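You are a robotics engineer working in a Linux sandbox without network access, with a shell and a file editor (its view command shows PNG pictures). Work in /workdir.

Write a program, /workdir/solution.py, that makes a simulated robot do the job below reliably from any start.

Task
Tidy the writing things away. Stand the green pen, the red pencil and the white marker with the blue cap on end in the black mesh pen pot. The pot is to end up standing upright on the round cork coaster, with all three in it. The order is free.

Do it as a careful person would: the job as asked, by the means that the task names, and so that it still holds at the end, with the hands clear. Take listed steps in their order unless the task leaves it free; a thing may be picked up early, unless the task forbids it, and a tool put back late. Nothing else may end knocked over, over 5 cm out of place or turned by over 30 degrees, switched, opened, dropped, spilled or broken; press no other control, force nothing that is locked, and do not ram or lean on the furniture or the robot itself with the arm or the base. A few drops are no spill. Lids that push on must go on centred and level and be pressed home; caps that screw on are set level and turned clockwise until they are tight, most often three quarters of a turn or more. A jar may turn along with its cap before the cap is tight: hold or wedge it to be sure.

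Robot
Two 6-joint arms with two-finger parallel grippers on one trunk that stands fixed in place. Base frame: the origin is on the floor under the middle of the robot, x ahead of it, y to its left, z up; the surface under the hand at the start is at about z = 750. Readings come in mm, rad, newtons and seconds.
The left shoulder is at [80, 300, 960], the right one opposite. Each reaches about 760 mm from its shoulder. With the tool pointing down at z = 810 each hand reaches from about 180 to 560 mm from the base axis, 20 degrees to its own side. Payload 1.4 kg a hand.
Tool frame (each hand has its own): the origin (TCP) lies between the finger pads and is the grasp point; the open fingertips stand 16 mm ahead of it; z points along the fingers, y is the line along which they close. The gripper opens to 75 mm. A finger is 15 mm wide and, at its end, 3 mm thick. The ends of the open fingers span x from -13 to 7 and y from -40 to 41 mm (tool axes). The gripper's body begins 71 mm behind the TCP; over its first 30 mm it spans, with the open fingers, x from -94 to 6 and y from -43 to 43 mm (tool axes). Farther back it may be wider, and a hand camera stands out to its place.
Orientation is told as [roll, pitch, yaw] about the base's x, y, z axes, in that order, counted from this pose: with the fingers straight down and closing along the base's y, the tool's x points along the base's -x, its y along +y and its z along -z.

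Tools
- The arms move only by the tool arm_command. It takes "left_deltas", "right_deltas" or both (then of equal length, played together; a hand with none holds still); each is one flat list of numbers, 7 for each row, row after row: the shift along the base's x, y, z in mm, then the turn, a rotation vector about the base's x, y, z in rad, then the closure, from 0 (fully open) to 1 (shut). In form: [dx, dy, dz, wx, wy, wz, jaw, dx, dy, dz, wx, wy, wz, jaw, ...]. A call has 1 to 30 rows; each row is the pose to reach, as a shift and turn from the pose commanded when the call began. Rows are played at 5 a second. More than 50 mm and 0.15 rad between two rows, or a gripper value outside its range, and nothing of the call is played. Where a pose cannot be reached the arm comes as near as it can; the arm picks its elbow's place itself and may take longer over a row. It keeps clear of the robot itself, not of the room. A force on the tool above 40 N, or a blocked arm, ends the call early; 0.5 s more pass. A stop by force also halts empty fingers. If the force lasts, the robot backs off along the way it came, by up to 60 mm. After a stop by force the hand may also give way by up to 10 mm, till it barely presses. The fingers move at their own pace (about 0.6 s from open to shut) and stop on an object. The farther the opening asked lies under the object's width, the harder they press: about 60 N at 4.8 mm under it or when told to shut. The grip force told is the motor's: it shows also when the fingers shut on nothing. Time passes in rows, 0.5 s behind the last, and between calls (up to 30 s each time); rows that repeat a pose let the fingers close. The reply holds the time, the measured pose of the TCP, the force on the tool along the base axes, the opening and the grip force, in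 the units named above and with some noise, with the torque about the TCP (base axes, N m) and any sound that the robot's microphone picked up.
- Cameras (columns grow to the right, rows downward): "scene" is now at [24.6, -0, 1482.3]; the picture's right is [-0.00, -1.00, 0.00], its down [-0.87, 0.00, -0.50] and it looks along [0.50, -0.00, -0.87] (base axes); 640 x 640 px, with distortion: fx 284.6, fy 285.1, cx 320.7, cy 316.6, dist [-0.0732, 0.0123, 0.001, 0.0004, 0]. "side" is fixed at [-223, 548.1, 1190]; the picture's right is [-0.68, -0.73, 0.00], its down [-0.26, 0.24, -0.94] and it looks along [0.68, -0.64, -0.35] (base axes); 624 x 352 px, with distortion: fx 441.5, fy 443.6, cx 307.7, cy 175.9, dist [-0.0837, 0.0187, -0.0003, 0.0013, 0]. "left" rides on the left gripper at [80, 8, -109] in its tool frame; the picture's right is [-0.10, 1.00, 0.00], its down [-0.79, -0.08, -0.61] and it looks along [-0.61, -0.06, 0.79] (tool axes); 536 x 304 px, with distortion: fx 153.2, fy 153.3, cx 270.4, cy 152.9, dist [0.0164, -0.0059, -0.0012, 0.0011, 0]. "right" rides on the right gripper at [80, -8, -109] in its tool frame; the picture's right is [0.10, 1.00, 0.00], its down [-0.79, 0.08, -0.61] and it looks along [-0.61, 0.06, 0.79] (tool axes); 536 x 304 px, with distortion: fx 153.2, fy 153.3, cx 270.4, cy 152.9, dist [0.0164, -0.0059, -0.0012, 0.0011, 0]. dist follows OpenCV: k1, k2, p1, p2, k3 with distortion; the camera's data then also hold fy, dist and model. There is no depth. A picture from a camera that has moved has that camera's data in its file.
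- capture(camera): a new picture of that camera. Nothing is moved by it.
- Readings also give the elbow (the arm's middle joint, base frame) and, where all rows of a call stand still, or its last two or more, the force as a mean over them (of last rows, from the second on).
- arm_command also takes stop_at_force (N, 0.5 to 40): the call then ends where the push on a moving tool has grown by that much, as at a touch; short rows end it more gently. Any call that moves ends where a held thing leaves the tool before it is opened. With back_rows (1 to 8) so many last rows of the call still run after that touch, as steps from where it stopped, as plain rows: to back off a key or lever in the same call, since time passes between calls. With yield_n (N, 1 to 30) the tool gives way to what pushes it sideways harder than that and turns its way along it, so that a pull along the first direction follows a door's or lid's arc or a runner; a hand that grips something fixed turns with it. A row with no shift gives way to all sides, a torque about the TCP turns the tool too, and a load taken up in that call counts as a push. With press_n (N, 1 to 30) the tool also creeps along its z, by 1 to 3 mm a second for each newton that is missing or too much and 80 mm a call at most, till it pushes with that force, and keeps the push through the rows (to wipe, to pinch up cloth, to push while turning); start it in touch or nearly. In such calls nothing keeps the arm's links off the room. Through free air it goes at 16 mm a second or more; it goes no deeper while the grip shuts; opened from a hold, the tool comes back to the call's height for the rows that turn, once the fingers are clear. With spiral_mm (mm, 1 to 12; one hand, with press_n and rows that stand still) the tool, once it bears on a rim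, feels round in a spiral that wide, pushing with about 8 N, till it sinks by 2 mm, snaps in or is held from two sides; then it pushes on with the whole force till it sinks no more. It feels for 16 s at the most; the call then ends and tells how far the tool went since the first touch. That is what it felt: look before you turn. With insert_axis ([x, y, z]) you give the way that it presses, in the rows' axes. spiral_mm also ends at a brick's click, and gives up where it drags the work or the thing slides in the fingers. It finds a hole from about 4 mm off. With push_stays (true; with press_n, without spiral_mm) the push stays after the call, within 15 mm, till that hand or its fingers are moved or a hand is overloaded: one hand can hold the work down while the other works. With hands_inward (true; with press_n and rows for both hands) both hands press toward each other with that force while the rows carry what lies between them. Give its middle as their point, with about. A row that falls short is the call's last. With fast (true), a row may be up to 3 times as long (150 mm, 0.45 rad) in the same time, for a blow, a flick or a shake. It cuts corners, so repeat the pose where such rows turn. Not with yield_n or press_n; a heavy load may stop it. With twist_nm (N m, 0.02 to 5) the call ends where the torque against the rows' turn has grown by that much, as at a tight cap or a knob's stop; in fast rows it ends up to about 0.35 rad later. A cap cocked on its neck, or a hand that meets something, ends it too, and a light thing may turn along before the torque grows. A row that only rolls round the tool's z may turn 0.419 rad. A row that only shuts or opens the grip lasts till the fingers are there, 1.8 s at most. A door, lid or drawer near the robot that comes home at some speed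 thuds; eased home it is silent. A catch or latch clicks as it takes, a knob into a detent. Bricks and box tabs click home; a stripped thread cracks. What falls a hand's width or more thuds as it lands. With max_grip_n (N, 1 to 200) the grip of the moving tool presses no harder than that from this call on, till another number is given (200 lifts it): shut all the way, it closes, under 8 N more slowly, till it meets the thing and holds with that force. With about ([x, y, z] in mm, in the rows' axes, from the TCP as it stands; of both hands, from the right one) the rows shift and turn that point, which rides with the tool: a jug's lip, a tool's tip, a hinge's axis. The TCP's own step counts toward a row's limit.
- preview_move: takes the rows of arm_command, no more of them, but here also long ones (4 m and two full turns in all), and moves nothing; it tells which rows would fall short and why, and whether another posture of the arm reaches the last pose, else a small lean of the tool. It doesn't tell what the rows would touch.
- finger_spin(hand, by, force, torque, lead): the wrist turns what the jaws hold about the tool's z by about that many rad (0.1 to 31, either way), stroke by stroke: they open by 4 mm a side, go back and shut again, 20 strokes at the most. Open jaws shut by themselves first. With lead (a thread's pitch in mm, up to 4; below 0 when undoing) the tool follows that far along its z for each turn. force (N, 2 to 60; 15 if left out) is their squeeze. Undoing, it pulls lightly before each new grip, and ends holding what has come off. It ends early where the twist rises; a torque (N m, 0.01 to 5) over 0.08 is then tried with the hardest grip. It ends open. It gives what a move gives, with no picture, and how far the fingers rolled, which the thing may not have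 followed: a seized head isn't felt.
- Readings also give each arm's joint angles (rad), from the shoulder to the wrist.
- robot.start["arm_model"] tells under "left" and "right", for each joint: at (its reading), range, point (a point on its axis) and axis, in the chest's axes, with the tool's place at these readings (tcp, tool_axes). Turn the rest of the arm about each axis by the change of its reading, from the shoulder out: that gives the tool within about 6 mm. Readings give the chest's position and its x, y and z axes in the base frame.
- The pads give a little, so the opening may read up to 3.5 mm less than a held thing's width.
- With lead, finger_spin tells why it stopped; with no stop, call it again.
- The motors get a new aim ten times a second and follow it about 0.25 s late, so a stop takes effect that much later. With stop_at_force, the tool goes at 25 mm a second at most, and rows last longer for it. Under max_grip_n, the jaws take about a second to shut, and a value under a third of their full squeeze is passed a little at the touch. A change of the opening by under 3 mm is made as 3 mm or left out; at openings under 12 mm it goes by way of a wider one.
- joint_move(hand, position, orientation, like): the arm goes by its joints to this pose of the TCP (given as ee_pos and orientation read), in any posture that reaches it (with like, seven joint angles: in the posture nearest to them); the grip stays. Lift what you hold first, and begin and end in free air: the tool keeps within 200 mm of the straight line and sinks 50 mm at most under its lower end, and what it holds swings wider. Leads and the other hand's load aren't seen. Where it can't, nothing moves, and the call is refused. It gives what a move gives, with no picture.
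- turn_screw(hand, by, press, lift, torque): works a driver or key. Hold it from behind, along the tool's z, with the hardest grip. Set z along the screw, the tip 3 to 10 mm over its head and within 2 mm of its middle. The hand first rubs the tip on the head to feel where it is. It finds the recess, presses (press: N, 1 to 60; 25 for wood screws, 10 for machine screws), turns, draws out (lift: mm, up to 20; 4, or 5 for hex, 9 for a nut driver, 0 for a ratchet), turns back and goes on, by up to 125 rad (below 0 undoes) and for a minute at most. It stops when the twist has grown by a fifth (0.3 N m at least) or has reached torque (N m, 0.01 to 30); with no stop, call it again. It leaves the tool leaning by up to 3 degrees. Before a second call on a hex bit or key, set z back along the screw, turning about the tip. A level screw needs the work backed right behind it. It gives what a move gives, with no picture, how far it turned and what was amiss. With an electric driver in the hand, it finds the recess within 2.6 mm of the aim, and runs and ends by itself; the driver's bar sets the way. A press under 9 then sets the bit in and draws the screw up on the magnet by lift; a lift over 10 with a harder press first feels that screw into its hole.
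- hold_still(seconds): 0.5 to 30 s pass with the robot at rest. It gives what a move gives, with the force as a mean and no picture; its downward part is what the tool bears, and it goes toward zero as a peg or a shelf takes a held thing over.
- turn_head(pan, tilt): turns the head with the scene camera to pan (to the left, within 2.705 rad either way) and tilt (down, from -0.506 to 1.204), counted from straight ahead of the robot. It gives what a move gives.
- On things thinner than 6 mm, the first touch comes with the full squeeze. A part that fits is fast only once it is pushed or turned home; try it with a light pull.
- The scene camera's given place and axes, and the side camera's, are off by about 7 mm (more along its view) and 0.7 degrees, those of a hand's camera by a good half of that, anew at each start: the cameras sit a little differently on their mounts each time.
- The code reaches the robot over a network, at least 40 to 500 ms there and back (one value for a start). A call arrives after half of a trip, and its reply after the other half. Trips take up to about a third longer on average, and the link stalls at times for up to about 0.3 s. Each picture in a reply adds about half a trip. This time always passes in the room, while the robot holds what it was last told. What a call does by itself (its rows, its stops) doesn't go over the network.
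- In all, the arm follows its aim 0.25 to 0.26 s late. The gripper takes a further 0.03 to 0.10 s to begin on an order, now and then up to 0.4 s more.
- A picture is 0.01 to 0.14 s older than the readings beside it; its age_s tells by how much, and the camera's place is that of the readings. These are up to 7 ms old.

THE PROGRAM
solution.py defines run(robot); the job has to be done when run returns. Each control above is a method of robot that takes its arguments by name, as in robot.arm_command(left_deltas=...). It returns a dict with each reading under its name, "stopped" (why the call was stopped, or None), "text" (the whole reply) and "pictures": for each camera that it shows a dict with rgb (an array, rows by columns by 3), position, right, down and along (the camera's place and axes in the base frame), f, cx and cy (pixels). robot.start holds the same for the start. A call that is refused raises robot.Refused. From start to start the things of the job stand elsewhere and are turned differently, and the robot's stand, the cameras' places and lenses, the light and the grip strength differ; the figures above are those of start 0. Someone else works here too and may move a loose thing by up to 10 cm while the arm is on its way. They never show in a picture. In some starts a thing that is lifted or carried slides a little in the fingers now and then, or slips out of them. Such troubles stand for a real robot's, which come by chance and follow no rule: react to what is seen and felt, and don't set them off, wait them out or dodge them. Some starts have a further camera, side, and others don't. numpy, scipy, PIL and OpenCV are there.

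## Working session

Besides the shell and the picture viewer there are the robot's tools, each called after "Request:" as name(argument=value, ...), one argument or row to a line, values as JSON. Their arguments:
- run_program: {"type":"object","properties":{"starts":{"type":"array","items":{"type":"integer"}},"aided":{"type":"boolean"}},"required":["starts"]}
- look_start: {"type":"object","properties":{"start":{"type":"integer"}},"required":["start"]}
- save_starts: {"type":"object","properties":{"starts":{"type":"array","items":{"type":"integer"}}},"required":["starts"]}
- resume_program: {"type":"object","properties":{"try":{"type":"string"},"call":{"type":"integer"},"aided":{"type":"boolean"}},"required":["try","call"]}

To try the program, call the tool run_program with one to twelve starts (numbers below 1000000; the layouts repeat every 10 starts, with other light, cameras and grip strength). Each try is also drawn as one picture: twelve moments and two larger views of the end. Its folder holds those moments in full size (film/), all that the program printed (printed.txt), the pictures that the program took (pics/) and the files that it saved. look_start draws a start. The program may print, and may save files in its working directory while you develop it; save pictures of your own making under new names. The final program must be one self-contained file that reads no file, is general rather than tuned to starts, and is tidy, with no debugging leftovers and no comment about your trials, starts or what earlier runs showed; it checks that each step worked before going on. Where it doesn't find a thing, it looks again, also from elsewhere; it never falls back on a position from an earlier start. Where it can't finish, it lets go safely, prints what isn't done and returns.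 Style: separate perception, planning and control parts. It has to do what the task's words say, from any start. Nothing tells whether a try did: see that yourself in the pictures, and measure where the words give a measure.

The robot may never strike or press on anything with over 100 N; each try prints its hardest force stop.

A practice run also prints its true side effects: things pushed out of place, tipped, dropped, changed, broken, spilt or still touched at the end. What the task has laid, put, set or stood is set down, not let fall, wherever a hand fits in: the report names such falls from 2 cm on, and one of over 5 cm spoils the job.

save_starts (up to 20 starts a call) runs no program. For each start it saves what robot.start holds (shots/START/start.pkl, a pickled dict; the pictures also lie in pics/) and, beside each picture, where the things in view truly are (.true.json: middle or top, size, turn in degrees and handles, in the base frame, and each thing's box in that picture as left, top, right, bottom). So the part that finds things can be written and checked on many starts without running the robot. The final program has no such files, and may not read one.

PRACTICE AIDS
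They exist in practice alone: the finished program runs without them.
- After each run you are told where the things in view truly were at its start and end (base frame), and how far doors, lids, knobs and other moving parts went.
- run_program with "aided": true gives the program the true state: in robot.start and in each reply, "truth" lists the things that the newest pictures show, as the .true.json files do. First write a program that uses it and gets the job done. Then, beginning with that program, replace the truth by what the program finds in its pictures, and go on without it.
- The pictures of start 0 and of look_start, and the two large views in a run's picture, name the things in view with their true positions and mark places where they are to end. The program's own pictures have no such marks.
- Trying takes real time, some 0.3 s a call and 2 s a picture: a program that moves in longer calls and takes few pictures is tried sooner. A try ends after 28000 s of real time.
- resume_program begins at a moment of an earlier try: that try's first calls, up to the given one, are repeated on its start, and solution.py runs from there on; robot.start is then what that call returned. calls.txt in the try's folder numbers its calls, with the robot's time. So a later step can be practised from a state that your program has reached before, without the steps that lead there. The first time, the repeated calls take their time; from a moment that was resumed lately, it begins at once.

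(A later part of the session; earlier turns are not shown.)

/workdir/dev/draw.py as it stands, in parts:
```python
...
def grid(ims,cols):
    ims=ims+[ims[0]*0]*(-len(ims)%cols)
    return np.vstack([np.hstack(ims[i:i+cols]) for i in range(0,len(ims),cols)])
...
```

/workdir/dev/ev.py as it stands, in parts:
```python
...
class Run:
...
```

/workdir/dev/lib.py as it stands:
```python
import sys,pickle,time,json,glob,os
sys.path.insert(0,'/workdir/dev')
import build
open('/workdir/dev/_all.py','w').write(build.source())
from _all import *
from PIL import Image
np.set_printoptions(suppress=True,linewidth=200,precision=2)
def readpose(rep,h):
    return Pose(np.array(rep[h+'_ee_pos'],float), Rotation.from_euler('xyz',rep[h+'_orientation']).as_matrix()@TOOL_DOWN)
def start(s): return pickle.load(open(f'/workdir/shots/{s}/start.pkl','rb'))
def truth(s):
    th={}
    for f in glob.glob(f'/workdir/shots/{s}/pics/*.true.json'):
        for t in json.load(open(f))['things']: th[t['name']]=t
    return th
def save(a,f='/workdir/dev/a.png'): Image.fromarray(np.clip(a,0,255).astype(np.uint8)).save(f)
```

Request:
run_program(
  starts=[28,36,37,38,39,40,41,42,43,44],
  aided=true,
)

```text
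start 28: the program ran to its end; ended at 303 s after 167 calls; force stops 0; side effects: none; picture: runs/016_start28/film.png
truly, at the start (base frame, mm): pencil middle [350.0, -97.0, 754.0], turned -44.0 degrees; pen pot middle [321.0, 65.0, 799.0], turned 18.0 degrees; pen middle [269.0, 218.0, 755.0], turned 98.0 degrees; marker pen middle [420.0, 222.0, 759.0], turned -51.0 degrees; coaster middle [474.0, 48.0, 753.0], turned -102.0 degrees; microfibre cloth middle [383.0, -382.0, 751.0], its own corners [[285.0, -298.0, 751.0], [298.0, -475.0, 751.0], [475.0, -463.0, 751.0], [462.0, -287.0, 751.0]], 100% lying open; forward arrow key middle [669.0, 329.0, 776.0], slid to -0.0 (shut 0.0, open 3.0); down arrow key middle [669.0, 348.0, 776.0], slid to -0.0 (shut 0.0, open 3.0); foam windscreen middle [660.0, 375.0, 1011.0], turned -88.0 degrees; back arrow key middle [669.0, 367.0, 776.0], slid to -0.0 (shut 0.0, open 3.0); microphone middle [687.0, 379.0, 953.0], turned to -0.0 degrees (shut 0.0, open -45.0); fn key middle [669.0, 396.0, 776.0], slid to -0.0 (shut 0.0, open 3.0); up arrow key middle [688.0, 348.0, 778.0], slid to -0.0 (shut 0.0, open 3.0); menu key middle [669.0, 420.0, 776.0], slid to -0.0 (shut 0.0, open 3.0); second shift key middle [688.0, 387.0, 778.0], slid to -0.0 (shut 0.0, open 3.0); second alt key middle [669.0, 444.0, 776.0], slid to -0.0 (shut 0.0, open 3.0)
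truly, at the end (base frame, mm): pencil middle [490.0, 53.0, 834.0], turned 60.0 degrees; pen pot middle [471.0, 46.0, 805.0], turned 24.0 degrees; pen middle [466.0, 31.0, 820.0], turned -45.0 degrees; marker pen middle [477.0, 58.0, 824.0], turned -124.0 degrees; coaster middle [474.0, 48.0, 753.0], turned -103.0 degrees; microfibre cloth middle [383.0, -382.0, 751.0], its own corners [[285.0, -298.0, 751.0], [298.0, -475.0, 751.0], [475.0, -463.0, 751.0], [462.0, -287.0, 751.0]], 100% lying open; foam windscreen middle [660.0, 375.0, 1011.0], turned -88.0 degrees; microphone middle [687.0, 379.0, 953.0], turned to -0.0 degrees (shut 0.0, open -45.0); forward arrow key middle [669.0, 329.0, 776.0], slid to -0.0 (shut 0.0, open 3.0); down arrow key middle [669.0, 348.0, 776.0], slid to -0.0 (shut 0.0, open 3.0); back arrow key middle [669.0, 367.0, 776.0], slid to -0.0 (shut 0.0, open 3.0); fn key middle [669.0, 396.0, 776.0], slid to -0.0 (shut 0.0, open 3.0)
truly, parts that move: forward arrow key slides from 0 (shut) to 3 (open) mm: -0 at the start, -0 to -0 on the way, -0 at the end; down arrow key slides from 0 (shut) to 3 (open) mm: -0 at the start, -0 to -0 on the way, -0 at the end; back arrow key slides from 0 (shut) to 3 (open) mm: -0 at the start, -0 to -0 on the way, -0 at the end; microphone turns from 0 (shut) to -45 (open) degrees: -0 at the start, -0 to -0 on the way, -0 at the end; fn key slides from 0 (shut) to 3 (open) mm: -0 at the start, -0 to -0 on the way, -0 at the end; up arrow key slides from 0 (shut) to 3 (open) mm: -0 at the start, -0 to -0 on the way, -0 at the end; menu key slides from 0 (shut) to 3 (open) mm: -0 at the start, -0 to -0 on the way, -0 at the end; second shift key slides from 0 (shut) to 3 (open) mm: -0 at the start, -0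 to -0 on the way, -0 at the end
[10 t=7] pot_rod left marker
[38 t=68] pot_rod left pen
Trying again: the pen is not where it was
[48 t=96] pot_rod left pen
[75 t=156] pot_rod right pencil
[102 t=216] carry_pot right 
Done: all three stand in the pot, the pot on the coaster.
calls 168 clock 301.2 cpu 85

start 36: the program ran to its end; ended at 272 s after 154 calls; force stops 0; side effects: none; picture: runs/016_start36/film.png
truly, at the start (base frame, mm): pencil middle [422.0, -128.0, 754.0], turned 54.0 degrees; pen pot middle [421.0, 54.0, 799.0], turned 165.0 degrees; pen middle [438.0, 150.0, 755.0], turned -10.0 degrees; marker pen middle [572.0, 325.0, 759.0], turned -20.0 degrees; coaster middle [575.0, -150.0, 753.0], turned 39.0 degrees; microfibre cloth middle [483.0, -432.0, 751.0], its own corners [[385.0, -348.0, 751.0], [398.0, -525.0, 751.0], [575.0, -513.0, 751.0], [562.0, -337.0, 751.0]], 100% lying open; foam windscreen middle [760.0, 325.0, 1011.0], turned -88.0 degrees; down arrow key middle [769.0, 298.0, 776.0], slid to -0.0 (shut 0.0, open 3.0); back arrow key middle [769.0, 317.0, 776.0], slid to -0.0 (shut 0.0, open 3.0); forward arrow key middle [769.0, 279.0, 776.0], slid to -0.0 (shut 0.0, open 3.0); fn key middle [769.0, 346.0, 776.0], slid to -0.0 (shut 0.0, open 3.0); menu key middle [769.0, 370.0, 776.0], slid to -0.0 (shut 0.0, open 3.0); microphone middle [787.0, 329.0, 953.0], turned to -0.0 degrees (shut 0.0, open -45.0); second alt key middle [769.0, 394.0, 776.0], slid to -0.0 (shut 0.0, open 3.0); up arrow key middle [788.0, 298.0, 778.0], slid to -0.0 (shut 0.0, open 3.0); second shift key middle [788.0, 337.0, 778.0], slid to -0.0 (shut 0.0, open 3.0)
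truly, at the end (base frame, mm): pencil middle [573.0, -132.0, 834.0], turned 130.0 degrees; pen pot middle [573.0, -153.0, 805.0], turned 170.0 degrees; pen middle [561.0, -164.0, 820.0], turned -72.0 degrees; marker pen middle [577.0, -158.0, 821.0], turned 107.0 degrees; coaster middle [575.0, -150.0, 753.0], turned 39.0 degrees; microfibre cloth middle [483.0, -432.0, 751.0], its own corners [[385.0, -348.0, 751.0], [398.0, -525.0, 751.0], [575.0, -513.0, 751.0], [562.0, -337.0, 751.0]], 100% lying open
truly, parts that move: down arrow key slides from 0 (shut) to 3 (open) mm: -0 at the start, -0 to -0 on the way, -0 at the end; back arrow key slides from 0 (shut) to 3 (open) mm: -0 at the start, -0 to -0 on the way, -0 at the end; forward arrow key slides from 0 (shut) to 3 (open) mm: -0 at the start, -0 to -0 on the way, -0 at the end; fn key slides from 0 (shut) to 3 (open) mm: -0 at the start, -0 to -0 on the way, -0 at the end; menu key slides from 0 (shut) to 3 (open) mm: -0 at the start, -0 to -0 on the way, -0 at the end; microphone turns from 0 (shut) to -45 (open) degrees: -0 at the start, -0 to -0 on the way, -0 at the end; second alt key slides from 0 (shut) to 3 (open) mm: -0 at the start, -0 to -0 on the way, -0 at the end; up arrow key slides from 0 (shut) to 3 (open) mm: -0 at the start, -0 to -0 on the way, -0 at the end
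[10 t=7] pot_rod left marker
[39 t=66] pot_rod left pen
[68 t=125] pot_rod right pencil
[95 t=185] carry_pot right 
Done: all three stand in the pot, the pot on the coaster.
calls 155 clock 271.5 cpu 69

start 37: the program ran to its end; ended at 305 s after 144 calls; force stops 0; side effects: none; picture: runs/016_start37/film.png
truly, at the start (base frame, mm): pencil middle [344.0, -162.0, 754.0], turned 105.0 degrees; pen pot middle [302.0, 82.0, 799.0], turned -92.0 degrees; pen middle [306.0, 224.0, 755.0], turned -108.0 degrees; marker pen middle [424.0, 330.0, 759.0], turned 31.0 degrees; coaster middle [464.0, -116.0, 753.0], turned -31.0 degrees; microfibre cloth middle [383.0, -382.0, 751.0], its own corners [[285.0, -298.0, 751.0], [298.0, -475.0, 751.0], [475.0, -463.0, 751.0], [462.0, -287.0, 751.0]], 100% lying open; forward arrow key middle [669.0, 329.0, 776.0], slid to -0.0 (shut 0.0, open 3.0); down arrow key middle [669.0, 348.0, 776.0], slid to -0.0 (shut 0.0, open 3.0); foam windscreen middle [660.0, 375.0, 1011.0], turned -88.0 degrees; back arrow key middle [669.0, 367.0, 776.0], slid to -0.0 (shut 0.0, open 3.0); microphone middle [687.0, 379.0, 953.0], turned to -0.0 degrees (shut 0.0, open -45.0); fn key middle [669.0, 396.0, 776.0], slid to -0.0 (shut 0.0, open 3.0); up arrow key middle [688.0, 348.0, 778.0], slid to -0.0 (shut 0.0, open 3.0); menu key middle [669.0, 420.0, 776.0], slid to -0.0 (shut 0.0, open 3.0); second shift key middle [688.0, 387.0, 778.0], slid to -0.0 (shut 0.0, open 3.0); second alt key middle [669.0, 444.0, 776.0], slid to -0.0 (shut 0.0, open 3.0)
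truly, at the end (base frame, mm): pencil middle [466.0, -94.0, 834.0], turned 127.0 degrees; pen pot middle [464.0, -115.0, 805.0], turned -89.0 degrees; pen middle [455.0, -123.0, 820.0], turned 108.0 degrees; marker pen middle [471.0, -123.0, 822.0], turned 114.0 degrees; coaster middle [464.0, -116.0, 753.0], turned -31.0 degrees; microfibre cloth middle [383.0, -382.0, 751.0], its own corners [[285.0, -298.0, 751.0], [298.0, -475.0, 751.0], [475.0, -463.0, 751.0], [462.0, -287.0, 751.0]], 100% lying open; foam windscreen middle [660.0, 375.0, 1011.0], turned -88.0 degrees; microphone middle [687.0, 379.0, 953.0], turned to -0.0 degrees (shut 0.0, open -45.0); forward arrow key middle [669.0, 329.0, 776.0], slid to -0.0 (shut 0.0, open 3.0); down arrow key middle [669.0, 348.0, 776.0], slid to -0.0 (shut 0.0, open 3.0); back arrow key middle [669.0, 367.0, 776.0], slid to -0.0 (shut 0.0, open 3.0)
truly, parts that move: forward arrow key slides from 0 (shut) to 3 (open) mm: -0 at the start, -0 to -0 on the way, -0 at the end; down arrow key slides from 0 (shut) to 3 (open) mm: -0 at the start, -0 to -0 on the way, -0 at the end; back arrow key slides from 0 (shut) to 3 (open) mm: -0 at the start, -0 to -0 on the way, -0 at the end; microphone turns from 0 (shut) to -45 (open) degrees: -0 at the start, -0 to -0 on the way, -0 at the end; fn key slides from 0 (shut) to 3 (open) mm: -0 at the start, -0 to -0 on the way, -0 at the end; up arrow key slides from 0 (shut) to 3 (open) mm: -0 at the start, -0 to -0 on the way, -0 at the end; menu key slides from 0 (shut) to 3 (open) mm: -0 at the start, -0 to -0 on the way, -0 at the end; second shift key slides from 0 (shut) to 3 (open) mm: -0 at the start, -0 to -0 on the way, -0 at the end
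[10 t=9] pot_rod left marker
[36 t=70] pot_rod left pen
[63 t=138] pot_rod right pencil
[89 t=204] carry_pot left 
Done: all three stand in the pot, the pot on the coaster.
calls 145 clock 302.6 cpu 71

start 38: the program ran to its end; ended at 300 s after 144 calls; force stops 0; side effects: none; picture: runs/016_start38/film.png
truly, at the start (base frame, mm): pencil middle [350.0, -97.0, 754.0], turned -44.0 degrees; pen pot middle [321.0, 65.0, 799.0], turned 18.0 degrees; pen middle [269.0, 218.0, 755.0], turned 98.0 degrees; marker pen middle [420.0, 222.0, 759.0], turned -51.0 degrees; coaster middle [474.0, 48.0, 753.0], turned -102.0 degrees; microfibre cloth middle [383.0, -382.0, 751.0], its own corners [[285.0, -298.0, 751.0], [298.0, -475.0, 751.0], [475.0, -463.0, 751.0], [462.0, -287.0, 751.0]], 100% lying open; forward arrow key middle [669.0, 329.0, 776.0], slid to -0.0 (shut 0.0, open 3.0); down arrow key middle [669.0, 348.0, 776.0], slid to -0.0 (shut 0.0, open 3.0); foam windscreen middle [660.0, 375.0, 1011.0], turned -88.0 degrees; back arrow key middle [669.0, 367.0, 776.0], slid to -0.0 (shut 0.0, open 3.0); microphone middle [687.0, 379.0, 953.0], turned to -0.0 degrees (shut 0.0, open -45.0); fn key middle [669.0, 396.0, 776.0], slid to -0.0 (shut 0.0, open 3.0); up arrow key middle [688.0, 348.0, 778.0], slid to -0.0 (shut 0.0, open 3.0); menu key middle [669.0, 420.0, 776.0], slid to -0.0 (shut 0.0, open 3.0); second shift key middle [688.0, 387.0, 778.0], slid to -0.0 (shut 0.0, open 3.0); second alt key middle [669.0, 444.0, 776.0], slid to -0.0 (shut 0.0, open 3.0)
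truly, at the end (base frame, mm): pencil middle [460.0, 43.0, 832.0], turned -140.0 degrees; pen pot middle [476.0, 50.0, 805.0], turned 29.0 degrees; pen middle [474.0, 40.0, 820.0], turned -43.0 degrees; marker pen middle [487.0, 51.0, 822.0], turned -126.0 degrees; coaster middle [474.0, 48.0, 753.0], turned -103.0 degrees; microfibre cloth middle [383.0, -382.0, 751.0], its own corners [[285.0, -298.0, 751.0], [298.0, -475.0, 751.0], [475.0, -463.0, 751.0], [462.0, -287.0, 751.0]], 100% lying open; foam windscreen middle [660.0, 375.0, 1011.0], turned -88.0 degrees; microphone middle [687.0, 379.0, 953.0], turned to -0.0 degrees (shut 0.0, open -45.0); forward arrow key middle [669.0, 329.0, 776.0], slid to -0.0 (shut 0.0, open 3.0); down arrow key middle [669.0, 348.0, 776.0], slid to -0.0 (shut 0.0, open 3.0); back arrow key middle [669.0, 367.0, 776.0], slid to -0.0 (shut 0.0, open 3.0)
truly, parts that move: forward arrow key slides from 0 (shut) to 3 (open) mm: -0 at the start, -0 to -0 on the way, -0 at the end; down arrow key slides from 0 (shut) to 3 (open) mm: -0 at the start, -0 to -0 on the way, -0 at the end; back arrow key slides from 0 (shut) to 3 (open) mm: -0 at the start, -0 to -0 on the way, -0 at the end; microphone turns from 0 (shut) to -45 (open) degrees: -0 at the start, -0 to -0 on the way, -0 at the end; fn key slides from 0 (shut) to 3 (open) mm: -0 at the start, -0 to -0 on the way, -0 at the end; up arrow key slides from 0 (shut) to 3 (open) mm: -0 at the start, -0 to -0 on the way, -0 at the end; menu key slides from 0 (shut) to 3 (open) mm: -0 at the start, -0 to -0 on the way, -0 at the end; second shift key slides from 0 (shut) to 3 (open) mm: -0 at the start, -0 to -0 on the way, -0 at the end
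[10 t=8] pot_rod left marker
[38 t=70] pot_rod left pen
Trying again: the pen is not where it was
[52 t=106] pot_rod left pen
[79 t=170] pot_rod right pencil
[106 t=231] carry_pot left 
Done: all three stand in the pot, the pot on the coaster.
calls 145 clock 298.0 cpu 79

start 39: the program ran to its end; ended at 327 s after 181 calls; force stops 0; side effects: none; picture: runs/016_start39/film.png
truly, at the start (base frame, mm): pencil middle [417.0, -224.0, 754.0], turned 170.0 degrees; pen pot middle [519.0, 48.0, 799.0], turned 6.0 degrees; pen middle [389.0, 300.0, 755.0], turned 69.0 degrees; marker pen middle [564.0, 284.0, 759.0], turned 117.0 degrees; coaster middle [556.0, -93.0, 753.0], turned 163.0 degrees; microfibre cloth middle [483.0, -432.0, 751.0], its own corners [[385.0, -348.0, 751.0], [398.0, -525.0, 751.0], [575.0, -513.0, 751.0], [562.0, -337.0, 751.0]], 100% lying open; foam windscreen middle [760.0, 325.0, 1011.0], turned -88.0 degrees; down arrow key middle [769.0, 298.0, 776.0], slid to -0.0 (shut 0.0, open 3.0); back arrow key middle [769.0, 317.0, 776.0], slid to -0.0 (shut 0.0, open 3.0); forward arrow key middle [769.0, 279.0, 776.0], slid to -0.0 (shut 0.0, open 3.0); fn key middle [769.0, 346.0, 776.0], slid to -0.0 (shut 0.0, open 3.0); menu key middle [769.0, 370.0, 776.0], slid to -0.0 (shut 0.0, open 3.0); microphone middle [787.0, 329.0, 953.0], turned to -0.0 degrees (shut 0.0, open -45.0); second alt key middle [769.0, 394.0, 776.0], slid to -0.0 (shut 0.0, open 3.0); up arrow key middle [788.0, 298.0, 778.0], slid to -0.0 (shut 0.0, open 3.0); second shift key middle [788.0, 337.0, 778.0], slid to -0.0 (shut 0.0, open 3.0)
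truly, at the end (base frame, mm): pencil middle [574.0, -92.0, 832.0], turned 153.0 degrees; pen pot middle [555.0, -95.0, 805.0], turned 19.0 degrees; pen middle [553.0, -110.0, 821.0], turned 155.0 degrees; marker pen middle [560.0, -99.0, 821.0], turned -26.0 degrees; coaster middle [557.0, -93.0, 753.0], turned 163.0 degrees; microfibre cloth middle [483.0, -432.0, 751.0], its own corners [[385.0, -348.0, 751.0], [398.0, -525.0, 751.0], [575.0, -513.0, 751.0], [562.0, -337.0, 751.0]], 100% lying open
truly, parts that move: down arrow key slides from 0 (shut) to 3 (open) mm: -0 at the start, -0 to -0 on the way, -0 at the end; back arrow key slides from 0 (shut) to 3 (open) mm: -0 at the start, -0 to -0 on the way, -0 at the end; forward arrow key slides from 0 (shut) to 3 (open) mm: -0 at the start, -0 to -0 on the way, -0 at the end; fn key slides from 0 (shut) to 3 (open) mm: -0 at the start, -0 to -0 on the way, -0 at the end; menu key slides from 0 (shut) to 3 (open) mm: -0 at the start, -0 to -0 on the way, -0 at the end; microphone turns from 0 (shut) to -45 (open) degrees: -0 at the start, -0 to -0 on the way, -0 at the end; second alt key slides from 0 (shut) to 3 (open) mm: -0 at the start, -0 to -0 on the way, -0 at the end; up arrow key slides from 0 (shut) to 3 (open) mm: -0 at the start, -0 to -0 on the way, -0 at the end
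[10 t=7] pot_rod left marker
[40 t=71] pot_rod left pen
[70 t=136] pot_rod right pencil
[99 t=197] carry_pot right 
[144 t=266] carry_pot right 
Done: all three stand in the pot, the pot on the coaster.
calls 182 clock 326.3 cpu 88

start 40: the program ran to its end; ended at 512 s after 264 calls; force stops 0; side effects: none; picture: runs/016_start40/film.png
truly, at the start (base frame, mm): pencil middle [371.0, -96.0, 754.0], turned -65.0 degrees; pen pot middle [546.0, 120.0, 799.0], turned 89.0 degrees; pen middle [341.0, 214.0, 755.0], turned -96.0 degrees; marker pen middle [426.0, 228.0, 759.0], turned 119.0 degrees; coaster middle [507.0, -149.0, 753.0], turned 166.0 degrees; microfibre cloth middle [433.0, -382.0, 751.0], its own corners [[335.0, -298.0, 751.0], [348.0, -475.0, 751.0], [525.0, -463.0, 751.0], [512.0, -287.0, 751.0]], 100% lying open; forward arrow key middle [719.0, 329.0, 776.0], slid to -0.0 (shut 0.0, open 3.0); down arrow key middle [719.0, 348.0, 776.0], slid to -0.0 (shut 0.0, open 3.0); foam windscreen middle [710.0, 375.0, 1011.0], turned -88.0 degrees; back arrow key middle [719.0, 367.0, 776.0], slid to -0.0 (shut 0.0, open 3.0); fn key middle [719.0, 396.0, 776.0], slid to -0.0 (shut 0.0, open 3.0); microphone middle [737.0, 379.0, 953.0], turned to -0.0 degrees (shut 0.0, open -45.0); menu key middle [719.0, 420.0, 776.0], slid to -0.0 (shut 0.0, open 3.0); up arrow key middle [738.0, 348.0, 778.0], slid to -0.0 (shut 0.0, open 3.0); second shift key middle [738.0, 387.0, 778.0], slid to -0.0 (shut 0.0, open 3.0); second alt key middle [719.0, 444.0, 776.0], slid to -0.0 (shut 0.0, open 3.0)
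truly, at the end (base frame, mm): pencil middle [504.0, -130.0, 832.0], turned 83.0 degrees; pen pot middle [509.0, -147.0, 805.0], turned 65.0 degrees; pen middle [514.0, -135.0, 819.0], turned 15.0 degrees; marker pen middle [514.0, -154.0, 821.0], turned 74.0 degrees; coaster middle [508.0, -149.0, 753.0], turned 165.0 degrees; microfibre cloth middle [433.0, -382.0, 751.0], its own corners [[335.0, -298.0, 751.0], [348.0, -475.0, 751.0], [525.0, -463.0, 751.0], [512.0, -287.0, 751.0]], 100% lying open; foam windscreen middle [710.0, 375.0, 1011.0], turned -88.0 degrees
truly, parts that move: forward arrow key slides from 0 (shut) to 3 (open) mm: -0 at the start, -0 to -0 on the way, -0 at the end; down arrow key slides from 0 (shut) to 3 (open) mm: -0 at the start, -0 to -0 on the way, -0 at the end; back arrow key slides from 0 (shut) to 3 (open) mm: -0 at the start, -0 to -0 on the way, -0 at the end; fn key slides from 0 (shut) to 3 (open) mm: -0 at the start, -0 to -0 on the way, -0 at the end; microphone turns from 0 (shut) to -45 (open) degrees: -0 at the start, -0 to -0 on the way, -0 at the end; menu key slides from 0 (shut) to 3 (open) mm: -0 at the start, -0 to -0 on the way, -0 at the end; up arrow key slides from 0 (shut) to 3 (open) mm: -0 at the start, -0 to -0 on the way, -0 at the end; second shift key slides from 0 (shut) to 3 (open) mm: -0 at the start, -0 to -0 on the way, -0 at the end
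[10 t=7] pot_rod left marker
Trying again: the marker is not to be seen in the fingers
[29 t=44] lay left marker
[42 t=71] pot_rod left marker
Trying again: the pot is not to be seen
[60 t=112] lay left marker
[72 t=134] pot_rod left marker
[103 t=201] pot_rod left pen
[133 t=265] pot_rod right pencil
Trying again: the right arm was stopped: stopped in row 6 (right hand): the held thing left the tool; the commanded pose is now the measured one
[152 t=311] pot_rod right pencil
[181 t=378] carry_pot left 
[232 t=452] carry_pot right 
Done: all three stand in the pot, the pot on the coaster.
calls 265 clock 510.6 cpu 125

start 41: the program ran to its end; ended at 370 s after 179 calls; force stops 0; side effects: none; picture: runs/016_start41/film.png
truly, at the start (base frame, mm): pencil middle [354.0, -206.0, 754.0], turned 10.0 degrees; pen pot middle [468.0, 88.0, 799.0], turned 165.0 degrees; pen middle [349.0, 159.0, 755.0], turned 177.0 degrees; marker pen middle [463.0, 297.0, 759.0], turned -15.0 degrees; coaster middle [446.0, -99.0, 753.0], turned -103.0 degrees; microfibre cloth middle [383.0, -382.0, 751.0], its own corners [[285.0, -298.0, 751.0], [298.0, -475.0, 751.0], [475.0, -463.0, 751.0], [462.0, -287.0, 751.0]], 100% lying open; forward arrow key middle [669.0, 329.0, 776.0], slid to -0.0 (shut 0.0, open 3.0); down arrow key middle [669.0, 348.0, 776.0], slid to -0.0 (shut 0.0, open 3.0); back arrow key middle [669.0, 367.0, 776.0], slid to -0.0 (shut 0.0, open 3.0); foam windscreen middle [660.0, 375.0, 1011.0], turned -88.0 degrees; microphone middle [687.0, 379.0, 953.0], turned to -0.0 degrees (shut 0.0, open -45.0); fn key middle [669.0, 396.0, 776.0], slid to -0.0 (shut 0.0, open 3.0); up arrow key middle [688.0, 348.0, 778.0], slid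 to -0.0 (shut 0.0, open 3.0); menu key middle [669.0, 420.0, 776.0], slid to -0.0 (shut 0.0, open 3.0); second shift key middle [688.0, 387.0, 778.0], slid to -0.0 (shut 0.0, open 3.0); second alt key middle [669.0, 444.0, 776.0], slid to -0.0 (shut 0.0, open 3.0)
truly, at the end (base frame, mm): pencil middle [437.0, -79.0, 834.0], turned 149.0 degrees; pen pot middle [443.0, -98.0, 805.0], turned -157.0 degrees; pen middle [435.0, -110.0, 820.0], turned -63.0 degrees; marker pen middle [447.0, -103.0, 821.0], turned 116.0 degrees; coaster middle [446.0, -99.0, 753.0], turned -103.0 degrees; microfibre cloth middle [383.0, -382.0, 751.0], its own corners [[285.0, -298.0, 751.0], [298.0, -475.0, 751.0], [475.0, -463.0, 751.0], [462.0, -287.0, 751.0]], 100% lying open; foam windscreen middle [660.0, 375.0, 1011.0], turned -88.0 degrees; microphone middle [687.0, 379.0, 953.0], turned to -0.0 degrees (shut 0.0, open -45.0); forward arrow key middle [669.0, 329.0, 776.0], slid to -0.0 (shut 0.0, open 3.0); down arrow key middle [669.0, 348.0, 776.0], slid to -0.0 (shut 0.0, open 3.0); back arrow key middle [669.0, 367.0, 776.0], slid to -0.0 (shut 0.0, open 3.0); fn key middle [669.0, 396.0, 776.0], slid to -0.0 (shut 0.0, open 3.0)
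truly, parts that move: forward arrow key slides from 0 (shut) to 3 (open) mm: -0 at the start, -0 to -0 on the way, -0 at the end; down arrow key slides from 0 (shut) to 3 (open) mm: -0 at the start, -0 to -0 on the way, -0 at the end; back arrow key slides from 0 (shut) to 3 (open) mm: -0 at the start, -0 to -0 on the way, -0 at the end; microphone turns from 0 (shut) to -45 (open) degrees: -0 at the start, -0 to -0 on the way, -0 at the end; fn key slides from 0 (shut) to 3 (open) mm: -0 at the start, -0 to -0 on the way, -0 at the end; up arrow key slides from 0 (shut) to 3 (open) mm: -0 at the start, -0 to -0 on the way, -0 at the end; menu key slides from 0 (shut) to 3 (open) mm: -0 at the start, -0 to -0 on the way, -0 at the end; second shift key slides from 0 (shut) to 3 (open) mm: -0 at the start, -0 to -0 on the way, -0 at the end
[10 t=8] pot_rod left marker
Trying again: the marker is not where it was
[20 t=32] pot_rod left marker
[52 t=107] pot_rod right pen
[82 t=179] pot_rod right pencil
Trying again: the right arm was stopped: stopped in row 6 (right hand): the held thing left the tool; the commanded pose is now the measured one
[100 t=216] pot_rod right pencil
[134 t=290] carry_pot left 
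Done: all three stand in the pot, the pot on the coaster.
calls 180 clock 367.8 cpu 96

start 42: the program ran to its end; ended at 404 s after 173 calls; force stops 0; side effects: none; picture: runs/016_start42/film.png
truly, at the start (base frame, mm): pencil middle [453.0, -184.0, 754.0], turned -37.0 degrees; pen pot middle [479.0, -2.0, 799.0], turned -164.0 degrees; pen middle [479.0, 299.0, 755.0], turned -90.0 degrees; marker pen middle [560.0, 225.0, 759.0], turned 107.0 degrees; coaster middle [613.0, -177.0, 753.0], turned 147.0 degrees; microfibre cloth middle [533.0, -432.0, 751.0], its own corners [[435.0, -348.0, 751.0], [448.0, -525.0, 751.0], [625.0, -513.0, 751.0], [612.0, -337.0, 751.0]], 100% lying open; foam windscreen middle [810.0, 325.0, 1011.0], turned -88.0 degrees; down arrow key middle [819.0, 298.0, 776.0], slid to -0.0 (shut 0.0, open 3.0); back arrow key middle [819.0, 317.0, 776.0], slid to -0.0 (shut 0.0, open 3.0); forward arrow key middle [819.0, 279.0, 776.0], slid to -0.0 (shut 0.0, open 3.0); fn key middle [819.0, 346.0, 776.0], slid to -0.0 (shut 0.0, open 3.0); menu key middle [819.0, 370.0, 776.0], slid to -0.0 (shut 0.0, open 3.0); second alt key middle [819.0, 394.0, 776.0], slid to -0.0 (shut 0.0, open 3.0); microphone middle [837.0, 329.0, 953.0], turned to -0.0 degrees (shut 0.0, open -45.0)
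truly, at the end (base frame, mm): pencil middle [607.0, -165.0, 831.0], turned -94.0 degrees; pen pot middle [614.0, -181.0, 805.0], turned -175.0 degrees; pen middle [622.0, -197.0, 821.0], turned 43.0 degrees; marker pen middle [612.0, -187.0, 821.0], turned -137.0 degrees; coaster middle [614.0, -177.0, 753.0], turned 147.0 degrees; microfibre cloth middle [533.0, -432.0, 751.0], its own corners [[435.0, -348.0, 751.0], [448.0, -525.0, 751.0], [625.0, -513.0, 751.0], [612.0, -337.0, 751.0]], 100% lying open
truly, parts that move: down arrow key slides from 0 (shut) to 3 (open) mm: -0 at the start, -0 to -0 on the way, -0 at the end; back arrow key slides from 0 (shut) to 3 (open) mm: -0 at the start, -0 to -0 on the way, -0 at the end; forward arrow key slides from 0 (shut) to 3 (open) mm: -0 at the start, -0 to -0 on the way, -0 at the end; fn key slides from 0 (shut) to 3 (open) mm: -0 at the start, -0 to -0 on the way, -0 at the end; menu key slides from 0 (shut) to 3 (open) mm: -0 at the start, -0 to -0 on the way, -0 at the end; second alt key slides from 0 (shut) to 3 (open) mm: -0 at the start, -0 to -0 on the way, -0 at the end; microphone turns from 0 (shut) to -45 (open) degrees: -0 at the start, -0 to -0 on the way, -0 at the end; up arrow key slides from 0 (shut) to 3 (open) mm: -0 at the start, -0 to -0 on the way, -0 at the end
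[10 t=9] pot_rod left marker
[37 t=77] pot_rod left pen
Trying again: the left arm was stopped: stopped in row 6 (left hand): the held thing left the tool; the commanded pose is now the measured one
[56 t=125] pot_rod left pen
[94 t=206] pot_rod right pencil
[121 t=276] carry_pot right 
Done: all three stand in the pot, the pot on the coaster.
calls 174 clock 404.1 cpu 90

start 43: the program ran to its end; ended at 460 s after 191 calls; force stops 0; side effects: none; picture: runs/016_start43/film.png
truly, at the start (base frame, mm): pencil middle [572.0, -168.0, 754.0], turned -80.0 degrees; pen pot middle [430.0, -10.0, 799.0], turned -120.0 degrees; pen middle [359.0, 126.0, 755.0], turned 103.0 degrees; marker pen middle [444.0, 219.0, 759.0], turned -60.0 degrees; coaster middle [522.0, 95.0, 753.0], turned 150.0 degrees; forward arrow key middle [453.0, 423.0, 776.0], slid to -0.0 (shut 0.0, open 3.0); down arrow key middle [439.0, 436.0, 776.0], slid to -0.0 (shut 0.0, open 3.0); microphone middle [430.0, 471.0, 953.0], turned to -0.0 degrees (shut 0.0, open -45.0); back arrow key middle [426.0, 450.0, 776.0], slid to -0.0 (shut 0.0, open 3.0); up arrow key middle [453.0, 450.0, 778.0], slid to -0.0 (shut 0.0, open 3.0); foam windscreen middle [414.0, 449.0, 1011.0], turned -43.0 degrees; fn key middle [405.0, 470.0, 776.0], slid to -0.0 (shut 0.0, open 3.0); second shift key middle [425.0, 477.0, 778.0], slid to -0.0 (shut 0.0, open 3.0); menu key middle [388.0, 487.0, 776.0], slid to -0.0 (shut 0.0, open 3.0); pgdn key middle [495.0, 466.0, 781.0], slid to -0.0 (shut 0.0, open 3.0); enter key middle [442.0, 487.0, 780.0], slid to -0.0 (shut 0.0, open 3.0)
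truly, at the end (base frame, mm): pencil middle [529.0, 81.0, 832.0], turned 153.0 degrees; pen pot middle [521.0, 97.0, 805.0], turned -100.0 degrees; pen middle [532.0, 89.0, 820.0], turned 31.0 degrees; marker pen middle [533.0, 107.0, 827.0], turned 29.0 degrees; coaster middle [522.0, 95.0, 753.0], turned 150.0 degrees; foam windscreen middle [414.0, 449.0, 1011.0], turned -43.0 degrees; microphone middle [430.0, 471.0, 953.0], turned to -0.0 degrees (shut 0.0, open -45.0); back arrow key middle [426.0, 450.0, 776.0], slid to -0.0 (shut 0.0, open 3.0); down arrow key middle [439.0, 436.0, 776.0], slid to -0.0 (shut 0.0, open 3.0); fn key middle [405.0, 470.0, 776.0], slid to -0.0 (shut 0.0, open 3.0); forward arrow key middle [453.0, 423.0, 776.0], slid to -0.0 (shut 0.0, open 3.0); menu key middle [388.0, 487.0, 776.0], slid to -0.0 (shut 0.0, open 3.0); second alt key middle [371.0, 504.0, 776.0], slid to -0.0 (shut 0.0, open 3.0); up arrow key middle [453.0, 450.0, 778.0], slid to -0.0 (shut 0.0, open 3.0); second shift key middle [425.0, 477.0, 778.0], slid to -0.0 (shut 0.0, open 3.0); slash key middle [400.0, 502.0, 778.0], slid to -0.0 (shut 0.0, open 3.0)
truly, parts that move: forward arrow key slides from 0 (shut) to 3 (open) mm: -0 at the start, -0 to -0 on the way, -0 at the end; down arrow key slides from 0 (shut) to 3 (open) mm: -0 at the start, -0 to -0 on the way, -0 at the end; microphone turns from 0 (shut) to -45 (open) degrees: -0 at the start, -0 to -0 on the way, -0 at the end; back arrow key slides from 0 (shut) to 3 (open) mm: -0 at the start, -0 to -0 on the way, -0 at the end; up arrow key slides from 0 (shut) to 3 (open) mm: -0 at the start, -0 to -0 on the way, -0 at the end; fn key slides from 0 (shut) to 3 (open) mm: -0 at the start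, -0 to -0 on the way, -0 at the end; second shift key slides from 0 (shut) to 3 (open) mm: -0 at the start, -0 to -0 on the way, -0 at the end; menu key slides from 0 (shut) to 3 (open) mm: -0 at the start, -0 to -0 on the way, -0 at the end
[10 t=9] pot_rod left marker
Trying again: the left arm was stopped: stopped in row 6 (left hand): the held thing left the tool; the commanded pose is now the measured one
[29 t=54] pot_rod left marker
[55 t=120] pot_rod left pen
[82 t=188] shift_rod right pencil
[93 t=219] lay right pencil
Trying again: the right arm was stopped: stopped in row 24 (right hand): the held thing left the tool; the commanded pose is now the measured one
[100 t=236] shift_rod right pencil
[110 t=268] lay right pencil
[123 t=303] pot_rod left pencil
[152 t=372] carry_pot left 
Done: all three stand in the pot, the pot on the coaster.
calls 192 clock 457.8 cpu 101

start 44: the program ran to its end; ended at 323 s after 143 calls; force stops 0; side effects: none; picture: runs/016_start44/film.png
truly, at the start (base frame, mm): pencil middle [445.0, -219.0, 754.0], turned -100.0 degrees; pen pot middle [396.0, -29.0, 799.0], turned 74.0 degrees; pen middle [525.0, 224.0, 755.0], turned 11.0 degrees; marker pen middle [520.0, 56.0, 759.0], turned 52.0 degrees; coaster middle [539.0, -157.0, 753.0], turned 8.0 degrees; microfibre cloth middle [483.0, -432.0, 751.0], its own corners [[385.0, -348.0, 751.0], [398.0, -525.0, 751.0], [575.0, -513.0, 751.0], [562.0, -337.0, 751.0]], 100% lying open; foam windscreen middle [760.0, 325.0, 1011.0], turned -88.0 degrees; down arrow key middle [769.0, 298.0, 776.0], slid to -0.0 (shut 0.0, open 3.0); back arrow key middle [769.0, 317.0, 776.0], slid to -0.0 (shut 0.0, open 3.0); forward arrow key middle [769.0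, 279.0, 776.0], slid to -0.0 (shut 0.0, open 3.0); fn key middle [769.0, 346.0, 776.0], slid to -0.0 (shut 0.0, open 3.0); menu key middle [769.0, 370.0, 776.0], slid to -0.0 (shut 0.0, open 3.0); microphone middle [787.0, 329.0, 953.0], turned to -0.0 degrees (shut 0.0, open -45.0); second alt key middle [769.0, 394.0, 776.0], slid to -0.0 (shut 0.0, open 3.0); up arrow key middle [788.0, 298.0, 778.0], slid to -0.0 (shut 0.0, open 3.0); second shift key middle [788.0, 337.0, 778.0], slid to -0.0 (shut 0.0, open 3.0)
truly, at the end (base frame, mm): pencil middle [539.0, -136.0, 834.0], turned 50.0 degrees; pen pot middle [539.0, -156.0, 805.0], turned 86.0 degrees; pen middle [554.0, -163.0, 820.0], turned 85.0 degrees; marker pen middle [537.0, -161.0, 821.0], turned -95.0 degrees; coaster middle [539.0, -157.0, 753.0], turned 8.0 degrees; microfibre cloth middle [483.0, -432.0, 751.0], its own corners [[385.0, -348.0, 751.0], [398.0, -525.0, 751.0], [575.0, -513.0, 751.0], [562.0, -337.0, 751.0]], 100% lying open
truly, parts that move: down arrow key slides from 0 (shut) to 3 (open) mm: -0 at the start, -0 to -0 on the way, -0 at the end; back arrow key slides from 0 (shut) to 3 (open) mm: -0 at the start, -0 to -0 on the way, -0 at the end; forward arrow key slides from 0 (shut) to 3 (open) mm: -0 at the start, -0 to -0 on the way, -0 at the end; fn key slides from 0 (shut) to 3 (open) mm: -0 at the start, -0 to -0 on the way, -0 at the end; menu key slides from 0 (shut) to 3 (open) mm: -0 at the start, -0 to -0 on the way, -0 at the end; microphone turns from 0 (shut) to -45 (open) degrees: -0 at the start, -0 to -0 on the way, -0 at the end; second alt key slides from 0 (shut) to 3 (open) mm: -0 at the start, -0 to -0 on the way, -0 at the end; up arrow key slides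 from 0 (shut) to 3 (open) mm: -0 at the start, -0 to -0 on the way, -0 at the end
[10 t=9] pot_rod left marker
[38 t=76] pot_rod left pen
[65 t=139] pot_rod right pencil
[93 t=208] carry_pot right 
Done: all three stand in the pot, the pot on the coaster.
calls 144 clock 322.4 cpu 76
```

```bash
cd /workdir/dev; python3 tr.py 16_40 9 75 | cut -c1-250; python3 land.py 16_28 16_36 16_37 16_38 16_39 16_40 16_41 16_42 16_43 16_44; cat hv.py
```

```text
9 fix 0.85 [-0.3 -1.2 -2.5][-0.3 0.2 0.2] 
10 r15 fix 0.85 [0.2 -2.8 2.0][0.1 -0.3 0.2] coaster[-0 10 0] pot[-6 7 0] coaster[-0 10 0] pot[-6 7 0] lying:marker[-8 4 0](182) lying:pen[-6 2 0](164) lying:pencil[-1 6 0](289) pot_rod follow w=75.2 f=[-4 -2 -0] 
11 l16 follow w=42.0 f=[-0 1 1] 
13 fix 0.84 [-0.2 -0.1 2.2][0.3 0.3 0.5] 
14 l5 lying:marker[-9 3 0](101) slide miss[0.2 1.4 0.3][0.2 0.2 -0.2] w=42.0 f=[-1 1 2] 
16 l4 fix 0.83 [0.1 -1.6 1.2][0.0 0.1 -0.0] lying:marker[-12 8 0](27) slide miss[-0.4 -0.0 -0.8][-0.0 -0.1 0.4] w=42.0 f=[0 -0 3] 
17 l11 touch_down w=42.0 f=[-1 -1 6] 
18 l7 grip w=19.2 f=[3 0 -0]  <marker pen [422 225 759] y119 t0>
19 l6 slide miss[-2.4 -1.0 -0.1][-0.0 0.3 -0.2] w=19.2 f=[0 -0 -3]  <marker pen [421 225 798] y119 t0>
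20 l27 follow w=19.2 f=[-4 3 -0]  <marker pen [553 146 934] y70 t81>
22 fix 0.77 [-2.8 -5.9 -0.3][-0.3 0.4 0.4] 
23 l2 pot[-6 9 0] held:marker NONE follow w=19.2 f=[1 -1 1] 
25 fix 0.77 [-0.7 -1.4 -0.2][0.0 -0.0 0.0] 
26 l2 pot[-6 9 0] held:marker NONE follow w=19.2 f=[2 -1 0]  <marker pen [550 149 930] y69 t81>
28 fix 0.77 [-0.3 -0.3 -0.0][-0.0 -0.0 -0.0] 
29 r15 pot[-7 9 0] held:marker NONE lay follow w=75.2 f=[3 0 2] 
30 l18 follow w=19.2 f=[6 -5 1]  <marker pen [541 75 892] y131 t50>
31 l17 w=19.2 f=[-3 3 2]  <marker pen [485 2 797] y163 t2>
33 l6 fix 0.83 [2.0 9.1 -2.6][1.6 -0.3 0.1] slide miss[0.2 -2.3 1.4][-0.3 -0.1 0.1] w=19.2 f=[-2 3 1]  <marker pen [499 -22 764] y162 t1>
34 l11 touch_down w=19.2 f=[-1 2 5]  <marker pen [502 -25 759] y162 t0>
35 l4 open w=32.0 f=[2 -2 1] 
36 l8 slide miss[-2.9 2.0 -0.9][0.6 0.9 0.3] w=32.0 f=[4 -3 -2] 
37 l16 follow w=32.0 f=[2 -2 -0] 
38 l4 open w=75.2 f=[2 -1 0] 
40 coaster[-0 9 0] 
41 fix 0.85 [-0.0 -0.2 0.5][-0.0 0.0 0.0] 
42 l17 fix 0.86 [0.6 0.3 0.4][0.0 0.0 0.0] coaster[2 10 0] pot[-3 10 0] coaster[1 9 0] pot[-3 10 0] lying:marker[-3 9 0](171) lying:pen[-6 6 0](168) lying:pencil[-1 7 0](294) pot_rod follow w=42.0 f=[-1 -0 1] 
44 fix 0.85 [-1.0 -0.2 -1.5][0.0 -0.2 -0.1] 
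45 l7 lying:marker[-3 9 0](35) slide miss[-1.1 -0.0 -0.3][-0.3 0.1 0.1] w=42.0 f=[-4 3 1] 
47 l4 fix 0.83 [-0.6 -0.1 -0.3][0.1 0.0 0.0] lying:marker[-10 11 0](26) slide miss[1.5 -1.6 0.6][-0.4 -0.3 -0.5] w=42.0 f=[-3 3 3] 
48 l11 touch_down w=42.0 f=[-2 2 6] 
49 l7 grip w=19.2 f=[1 -1 0] 
50 l6 slide miss[0.2 -0.7 3.5][-0.1 -0.1 0.2] w=19.2 f=[2 -1 -2]  <marker pen [487 -14 803] y163 t0>
51 l18 follow w=19.2 f=[-4 4 -1]  <marker pen [538 53 895] y127 t51>
52 l17 w=19.2 f=[-2 2 -0]  <marker pen [552 129 935] y70 t84>
54 fix 0.85 [0.4 1.1 1.4][-0.0 0.1 -0.1] 
55 l3 pot[-4 11 0] held:marker[-7 11 -1](19) slide miss[0.6 1.7 -2.7][0.7 0.5 -0.1] w=19.2 f=[8 -9 0]  <marker pen [550 141 936] y62 t85>
56 l13 slide miss[0.3 1.1 3.4][0.0 -0.1 -0.2] w=19.2 f=[-0 0 2]  <marker pen [547 131 835] y71 t85>
58 fix 0.85 [0.2 0.2 0.4][0.0 0.0 -0.0] 
59 l13 pot: NONE slide miss[-1.5 2.0 -5.6][0.8 0.6 -0.0] w=19.2 f=[-1 1 -4]  <marker pen [547 141 933] y60 t85>
60 l19 lay follow w=19.2 f=[8 -6 -0]  <marker pen [573 171 908] y135 t56>
61 l19 w=19.2 f=[2 0 1]  <marker pen [525 248 799] y157 t1>
63 l6 fix 0.85 [-1.3 -0.7 -0.6][-0.3 -0.1 -0.3] slide miss[-1.7 0.8 -0.6][-0.4 0.3 0.7] w=19.2 f=[3 0 -0]  <marker pen [525 250 762] y157 t1>
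64 l11 touch_down w=19.2 f=[-2 -0 7]  <marker pen [529 249 759] y157 t1>
65 l4 open w=32.4 f=[2 -0 0] 
66 l8 slide miss[-7.4 -0.8 -3.0][-0.0 1.5 -0.1] w=32.4 f=[0 -0 -3] 
67 l11 follow w=32.4 f=[2 0 -1] 
68 l4 open w=75.2 f=[-2 -1 -1] 
70 coaster[2 10 0] 
71 fix 0.86 [-0.2 0.9 -0.6][-0.0 -0.1 0.0] 
72 r17 fix 0.86 [-0.1 -0.4 0.0][0.0 -0.0 -0.0] coaster[2 9 0] pot[-3 9 0] coaster[1 9 0] pot[-3 9 0] lying:marker[-7 9 0](169) lying:pen[-5 5 0](170) lying:pencil[0 6 0](294) pot_rod follow w=75.2 f=[-6 0 -2] 
73 r16 w=75.2 f=[-4 -1 -0] 
74 l14 follow w=42.0 f=[-0 1 2] 
16_28 lean [-5.1   1.53] lean·out 5.3 aim err [-1.39 -3.13] setdown drift [2.23 1.05] | seen [-2.98 -2.67] true [-3. -2.]
16_36 lean [-5.49  2.01] lean·out 5.8 aim err [-0.49 -3.93] setdown drift [ 4.26 -0.11] | seen [-1.57 -3.16] true [-2. -3.]
16_37 lean [-4.66  1.23] lean·out 4.7 aim err [0.6 1.6] setdown drift [ 3.63 -3.91] | seen [-1.5  -0.26] true [0. 1.]
16_38 lean [-3.26  2.02] lean·out 3.6 aim err [-0.75  1.75] setdown drift [ 1.67 -1.68] | seen [0.43 1.69] true [2. 2.]
16_39 lean [-1.49  0.43] lean·out 1.1 aim err [-1.33 -1.81] setdown drift [7.31 3.71] | seen [6.77 0.69] true [7. 2.]
16_39 lean [-0.63  6.75] lean·out 6.5 aim err [-2.03 -5.77] setdown drift [2.89 2.26] | seen [-0.96 -2.42] true [-2. -2.]
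16_40 lean [-2.64  0.33] lean·out 2.5 aim err [0.02 1.27] setdown drift [ 5.6  -6.03] | seen [ 4.04 -4.82] true [ 5. -4.]
16_40 lean [-7.08  4.82] lean·out 7.0 aim err [ 0.4  -2.93] setdown drift [3.57 0.46] | seen [0.75 0.13] true [1. 2.]
16_41 lean [2.39 6.69] lean·out 6.1 aim err [-6.47 -1.49] setdown drift [ 0.78 -4.62] | seen [-2.18 -0.14] true [-3.  1.]
16_42 lean [-4.82 -0.25] lean·out 4.5 aim err [-1.57 -1.55] setdown drift [2.04 1.35] | seen [ 0.87 -4.26] true [ 0. -4.]
16_43 lean [-3.03 -0.71] lean·out 3.0 aim err [-3.16  2.37] setdown drift [ 3.52 -0.73] | seen [-1.69  1.54] true [-1.  2.]
16_44 lean [-4.35  1.22] lean·out 4.4 aim err [ 0.76 -1.54] setdown drift [4.12 1.37] | seen [-0.27 -1.19] true [0. 1.]
0.6150189589947231 2.844713604015797 1.7980476400399965
0.6497153278493545 3.0496300713453848 1.8514645723960657
from redo import *
ims=[]
for arg in sys.argv[1:]:
    n,at=arg.split(':');r=Run(n);at=int(at)
    for e in r.events('find_held',lo=at,hi=at):
        views,tool,held,pot=e['args'];res=find_held(*e['args']);t=r.truth(at,4).get(TN[held.kind.name]);exp=held.moved(tool)
        c=np.array(t['centre'])+offset(r,at)
        print(arg,t,'exp',exp.middle-c,'found',res and (res.rod.middle-c,res.rod.ends[:,2],res.score))
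        row=[crop(v,rod_items(exp)+(rod_items(res.rod,(0,255,0)) if res else [])+[(c,(255,255,0))],exp.middle,100,380) for v in views]
        ims+=row+[row[0]*0]*(2-len(row))
save(grid(ims,4))
```

```bash
cd /workdir/dev; cat draw.py | head -40; cat > z4.py <<'E'
from ev import *
r=Run('16_40')
ims=[]
for i in (21,22,53,54,57,58):
    n,k,rep=r.log[i]
    p=rep['pictures'][k['camera']]['rgb']
    if k['camera']=='scene': p=cv2.resize(p[130:430,100:500],None,fx=1.34,fy=1.34)[:304]
    ims.append(np.ascontiguousarray(p))
save(grid(ims,2))
E
python3 z4.py
```

```text
from lib import *
def crop(view,items,centre,half=110,out=420):
    """items: list of (points, colour); returns zoomed crop round centre"""
    c=view.project(centre);r=float(np.clip(half/view.pixel_size(centre),25,150));k=out/(2*r)
    M=np.array([[k,0,-(c[0]-r)*k],[0,k,-(c[1]-r)*k]])
    im=cv2.warpAffine(np.clip(view.rgb*1.15,0,255),M,(out,out),flags=cv2.INTER_CUBIC).clip(0,255).astype(np.uint8)
    for P,col in items:
        for p in view.project(np.reshape(P,(-1,3))):
            if p[0]>-1e3: cv2.circle(im,tuple(np.rint((M@[*p,1])*8).astype(int)),10,col,-1,cv2.LINE_AA,3)
    return im
def pot_items(p): return [(p+circle(40,24),(255,255,0)),(p+circle(38.5,24)+96*UP,(0,255,255))]
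def rod_items(r,col=(255,0,255)): return [(r.at(sorted({0,r.kind.length}|{b[k] for b in r.kind.bands for k in(1,2)})),col)]
def coaster_items(c): return [(c+circle(50,24),(0,0,255))]
def grid(ims,cols):
    ims=ims+[ims[0]*0]*(-len(ims)%cols)
    return np.vstack([np.hstack(ims[i:i+cols]) for i in range(0,len(ims),cols)])
def calviews(s,D=[]):
    if not D: D+=pickle.load(open('/workdir/dev/cal.pkl','rb'))
    st=start(s);out=[]
    for c in ('scene','left','right'):
        v=View(st['pictures'][c]);v.pose=Pose(*D[s]['poses'][c]);v.free_depth=D[s]['free'][c];out.append(v)
    return out
```

View /workdir/dev/out.png

```text
The path /workdir/dev/out.png does not exist. Please provide a valid path.
```

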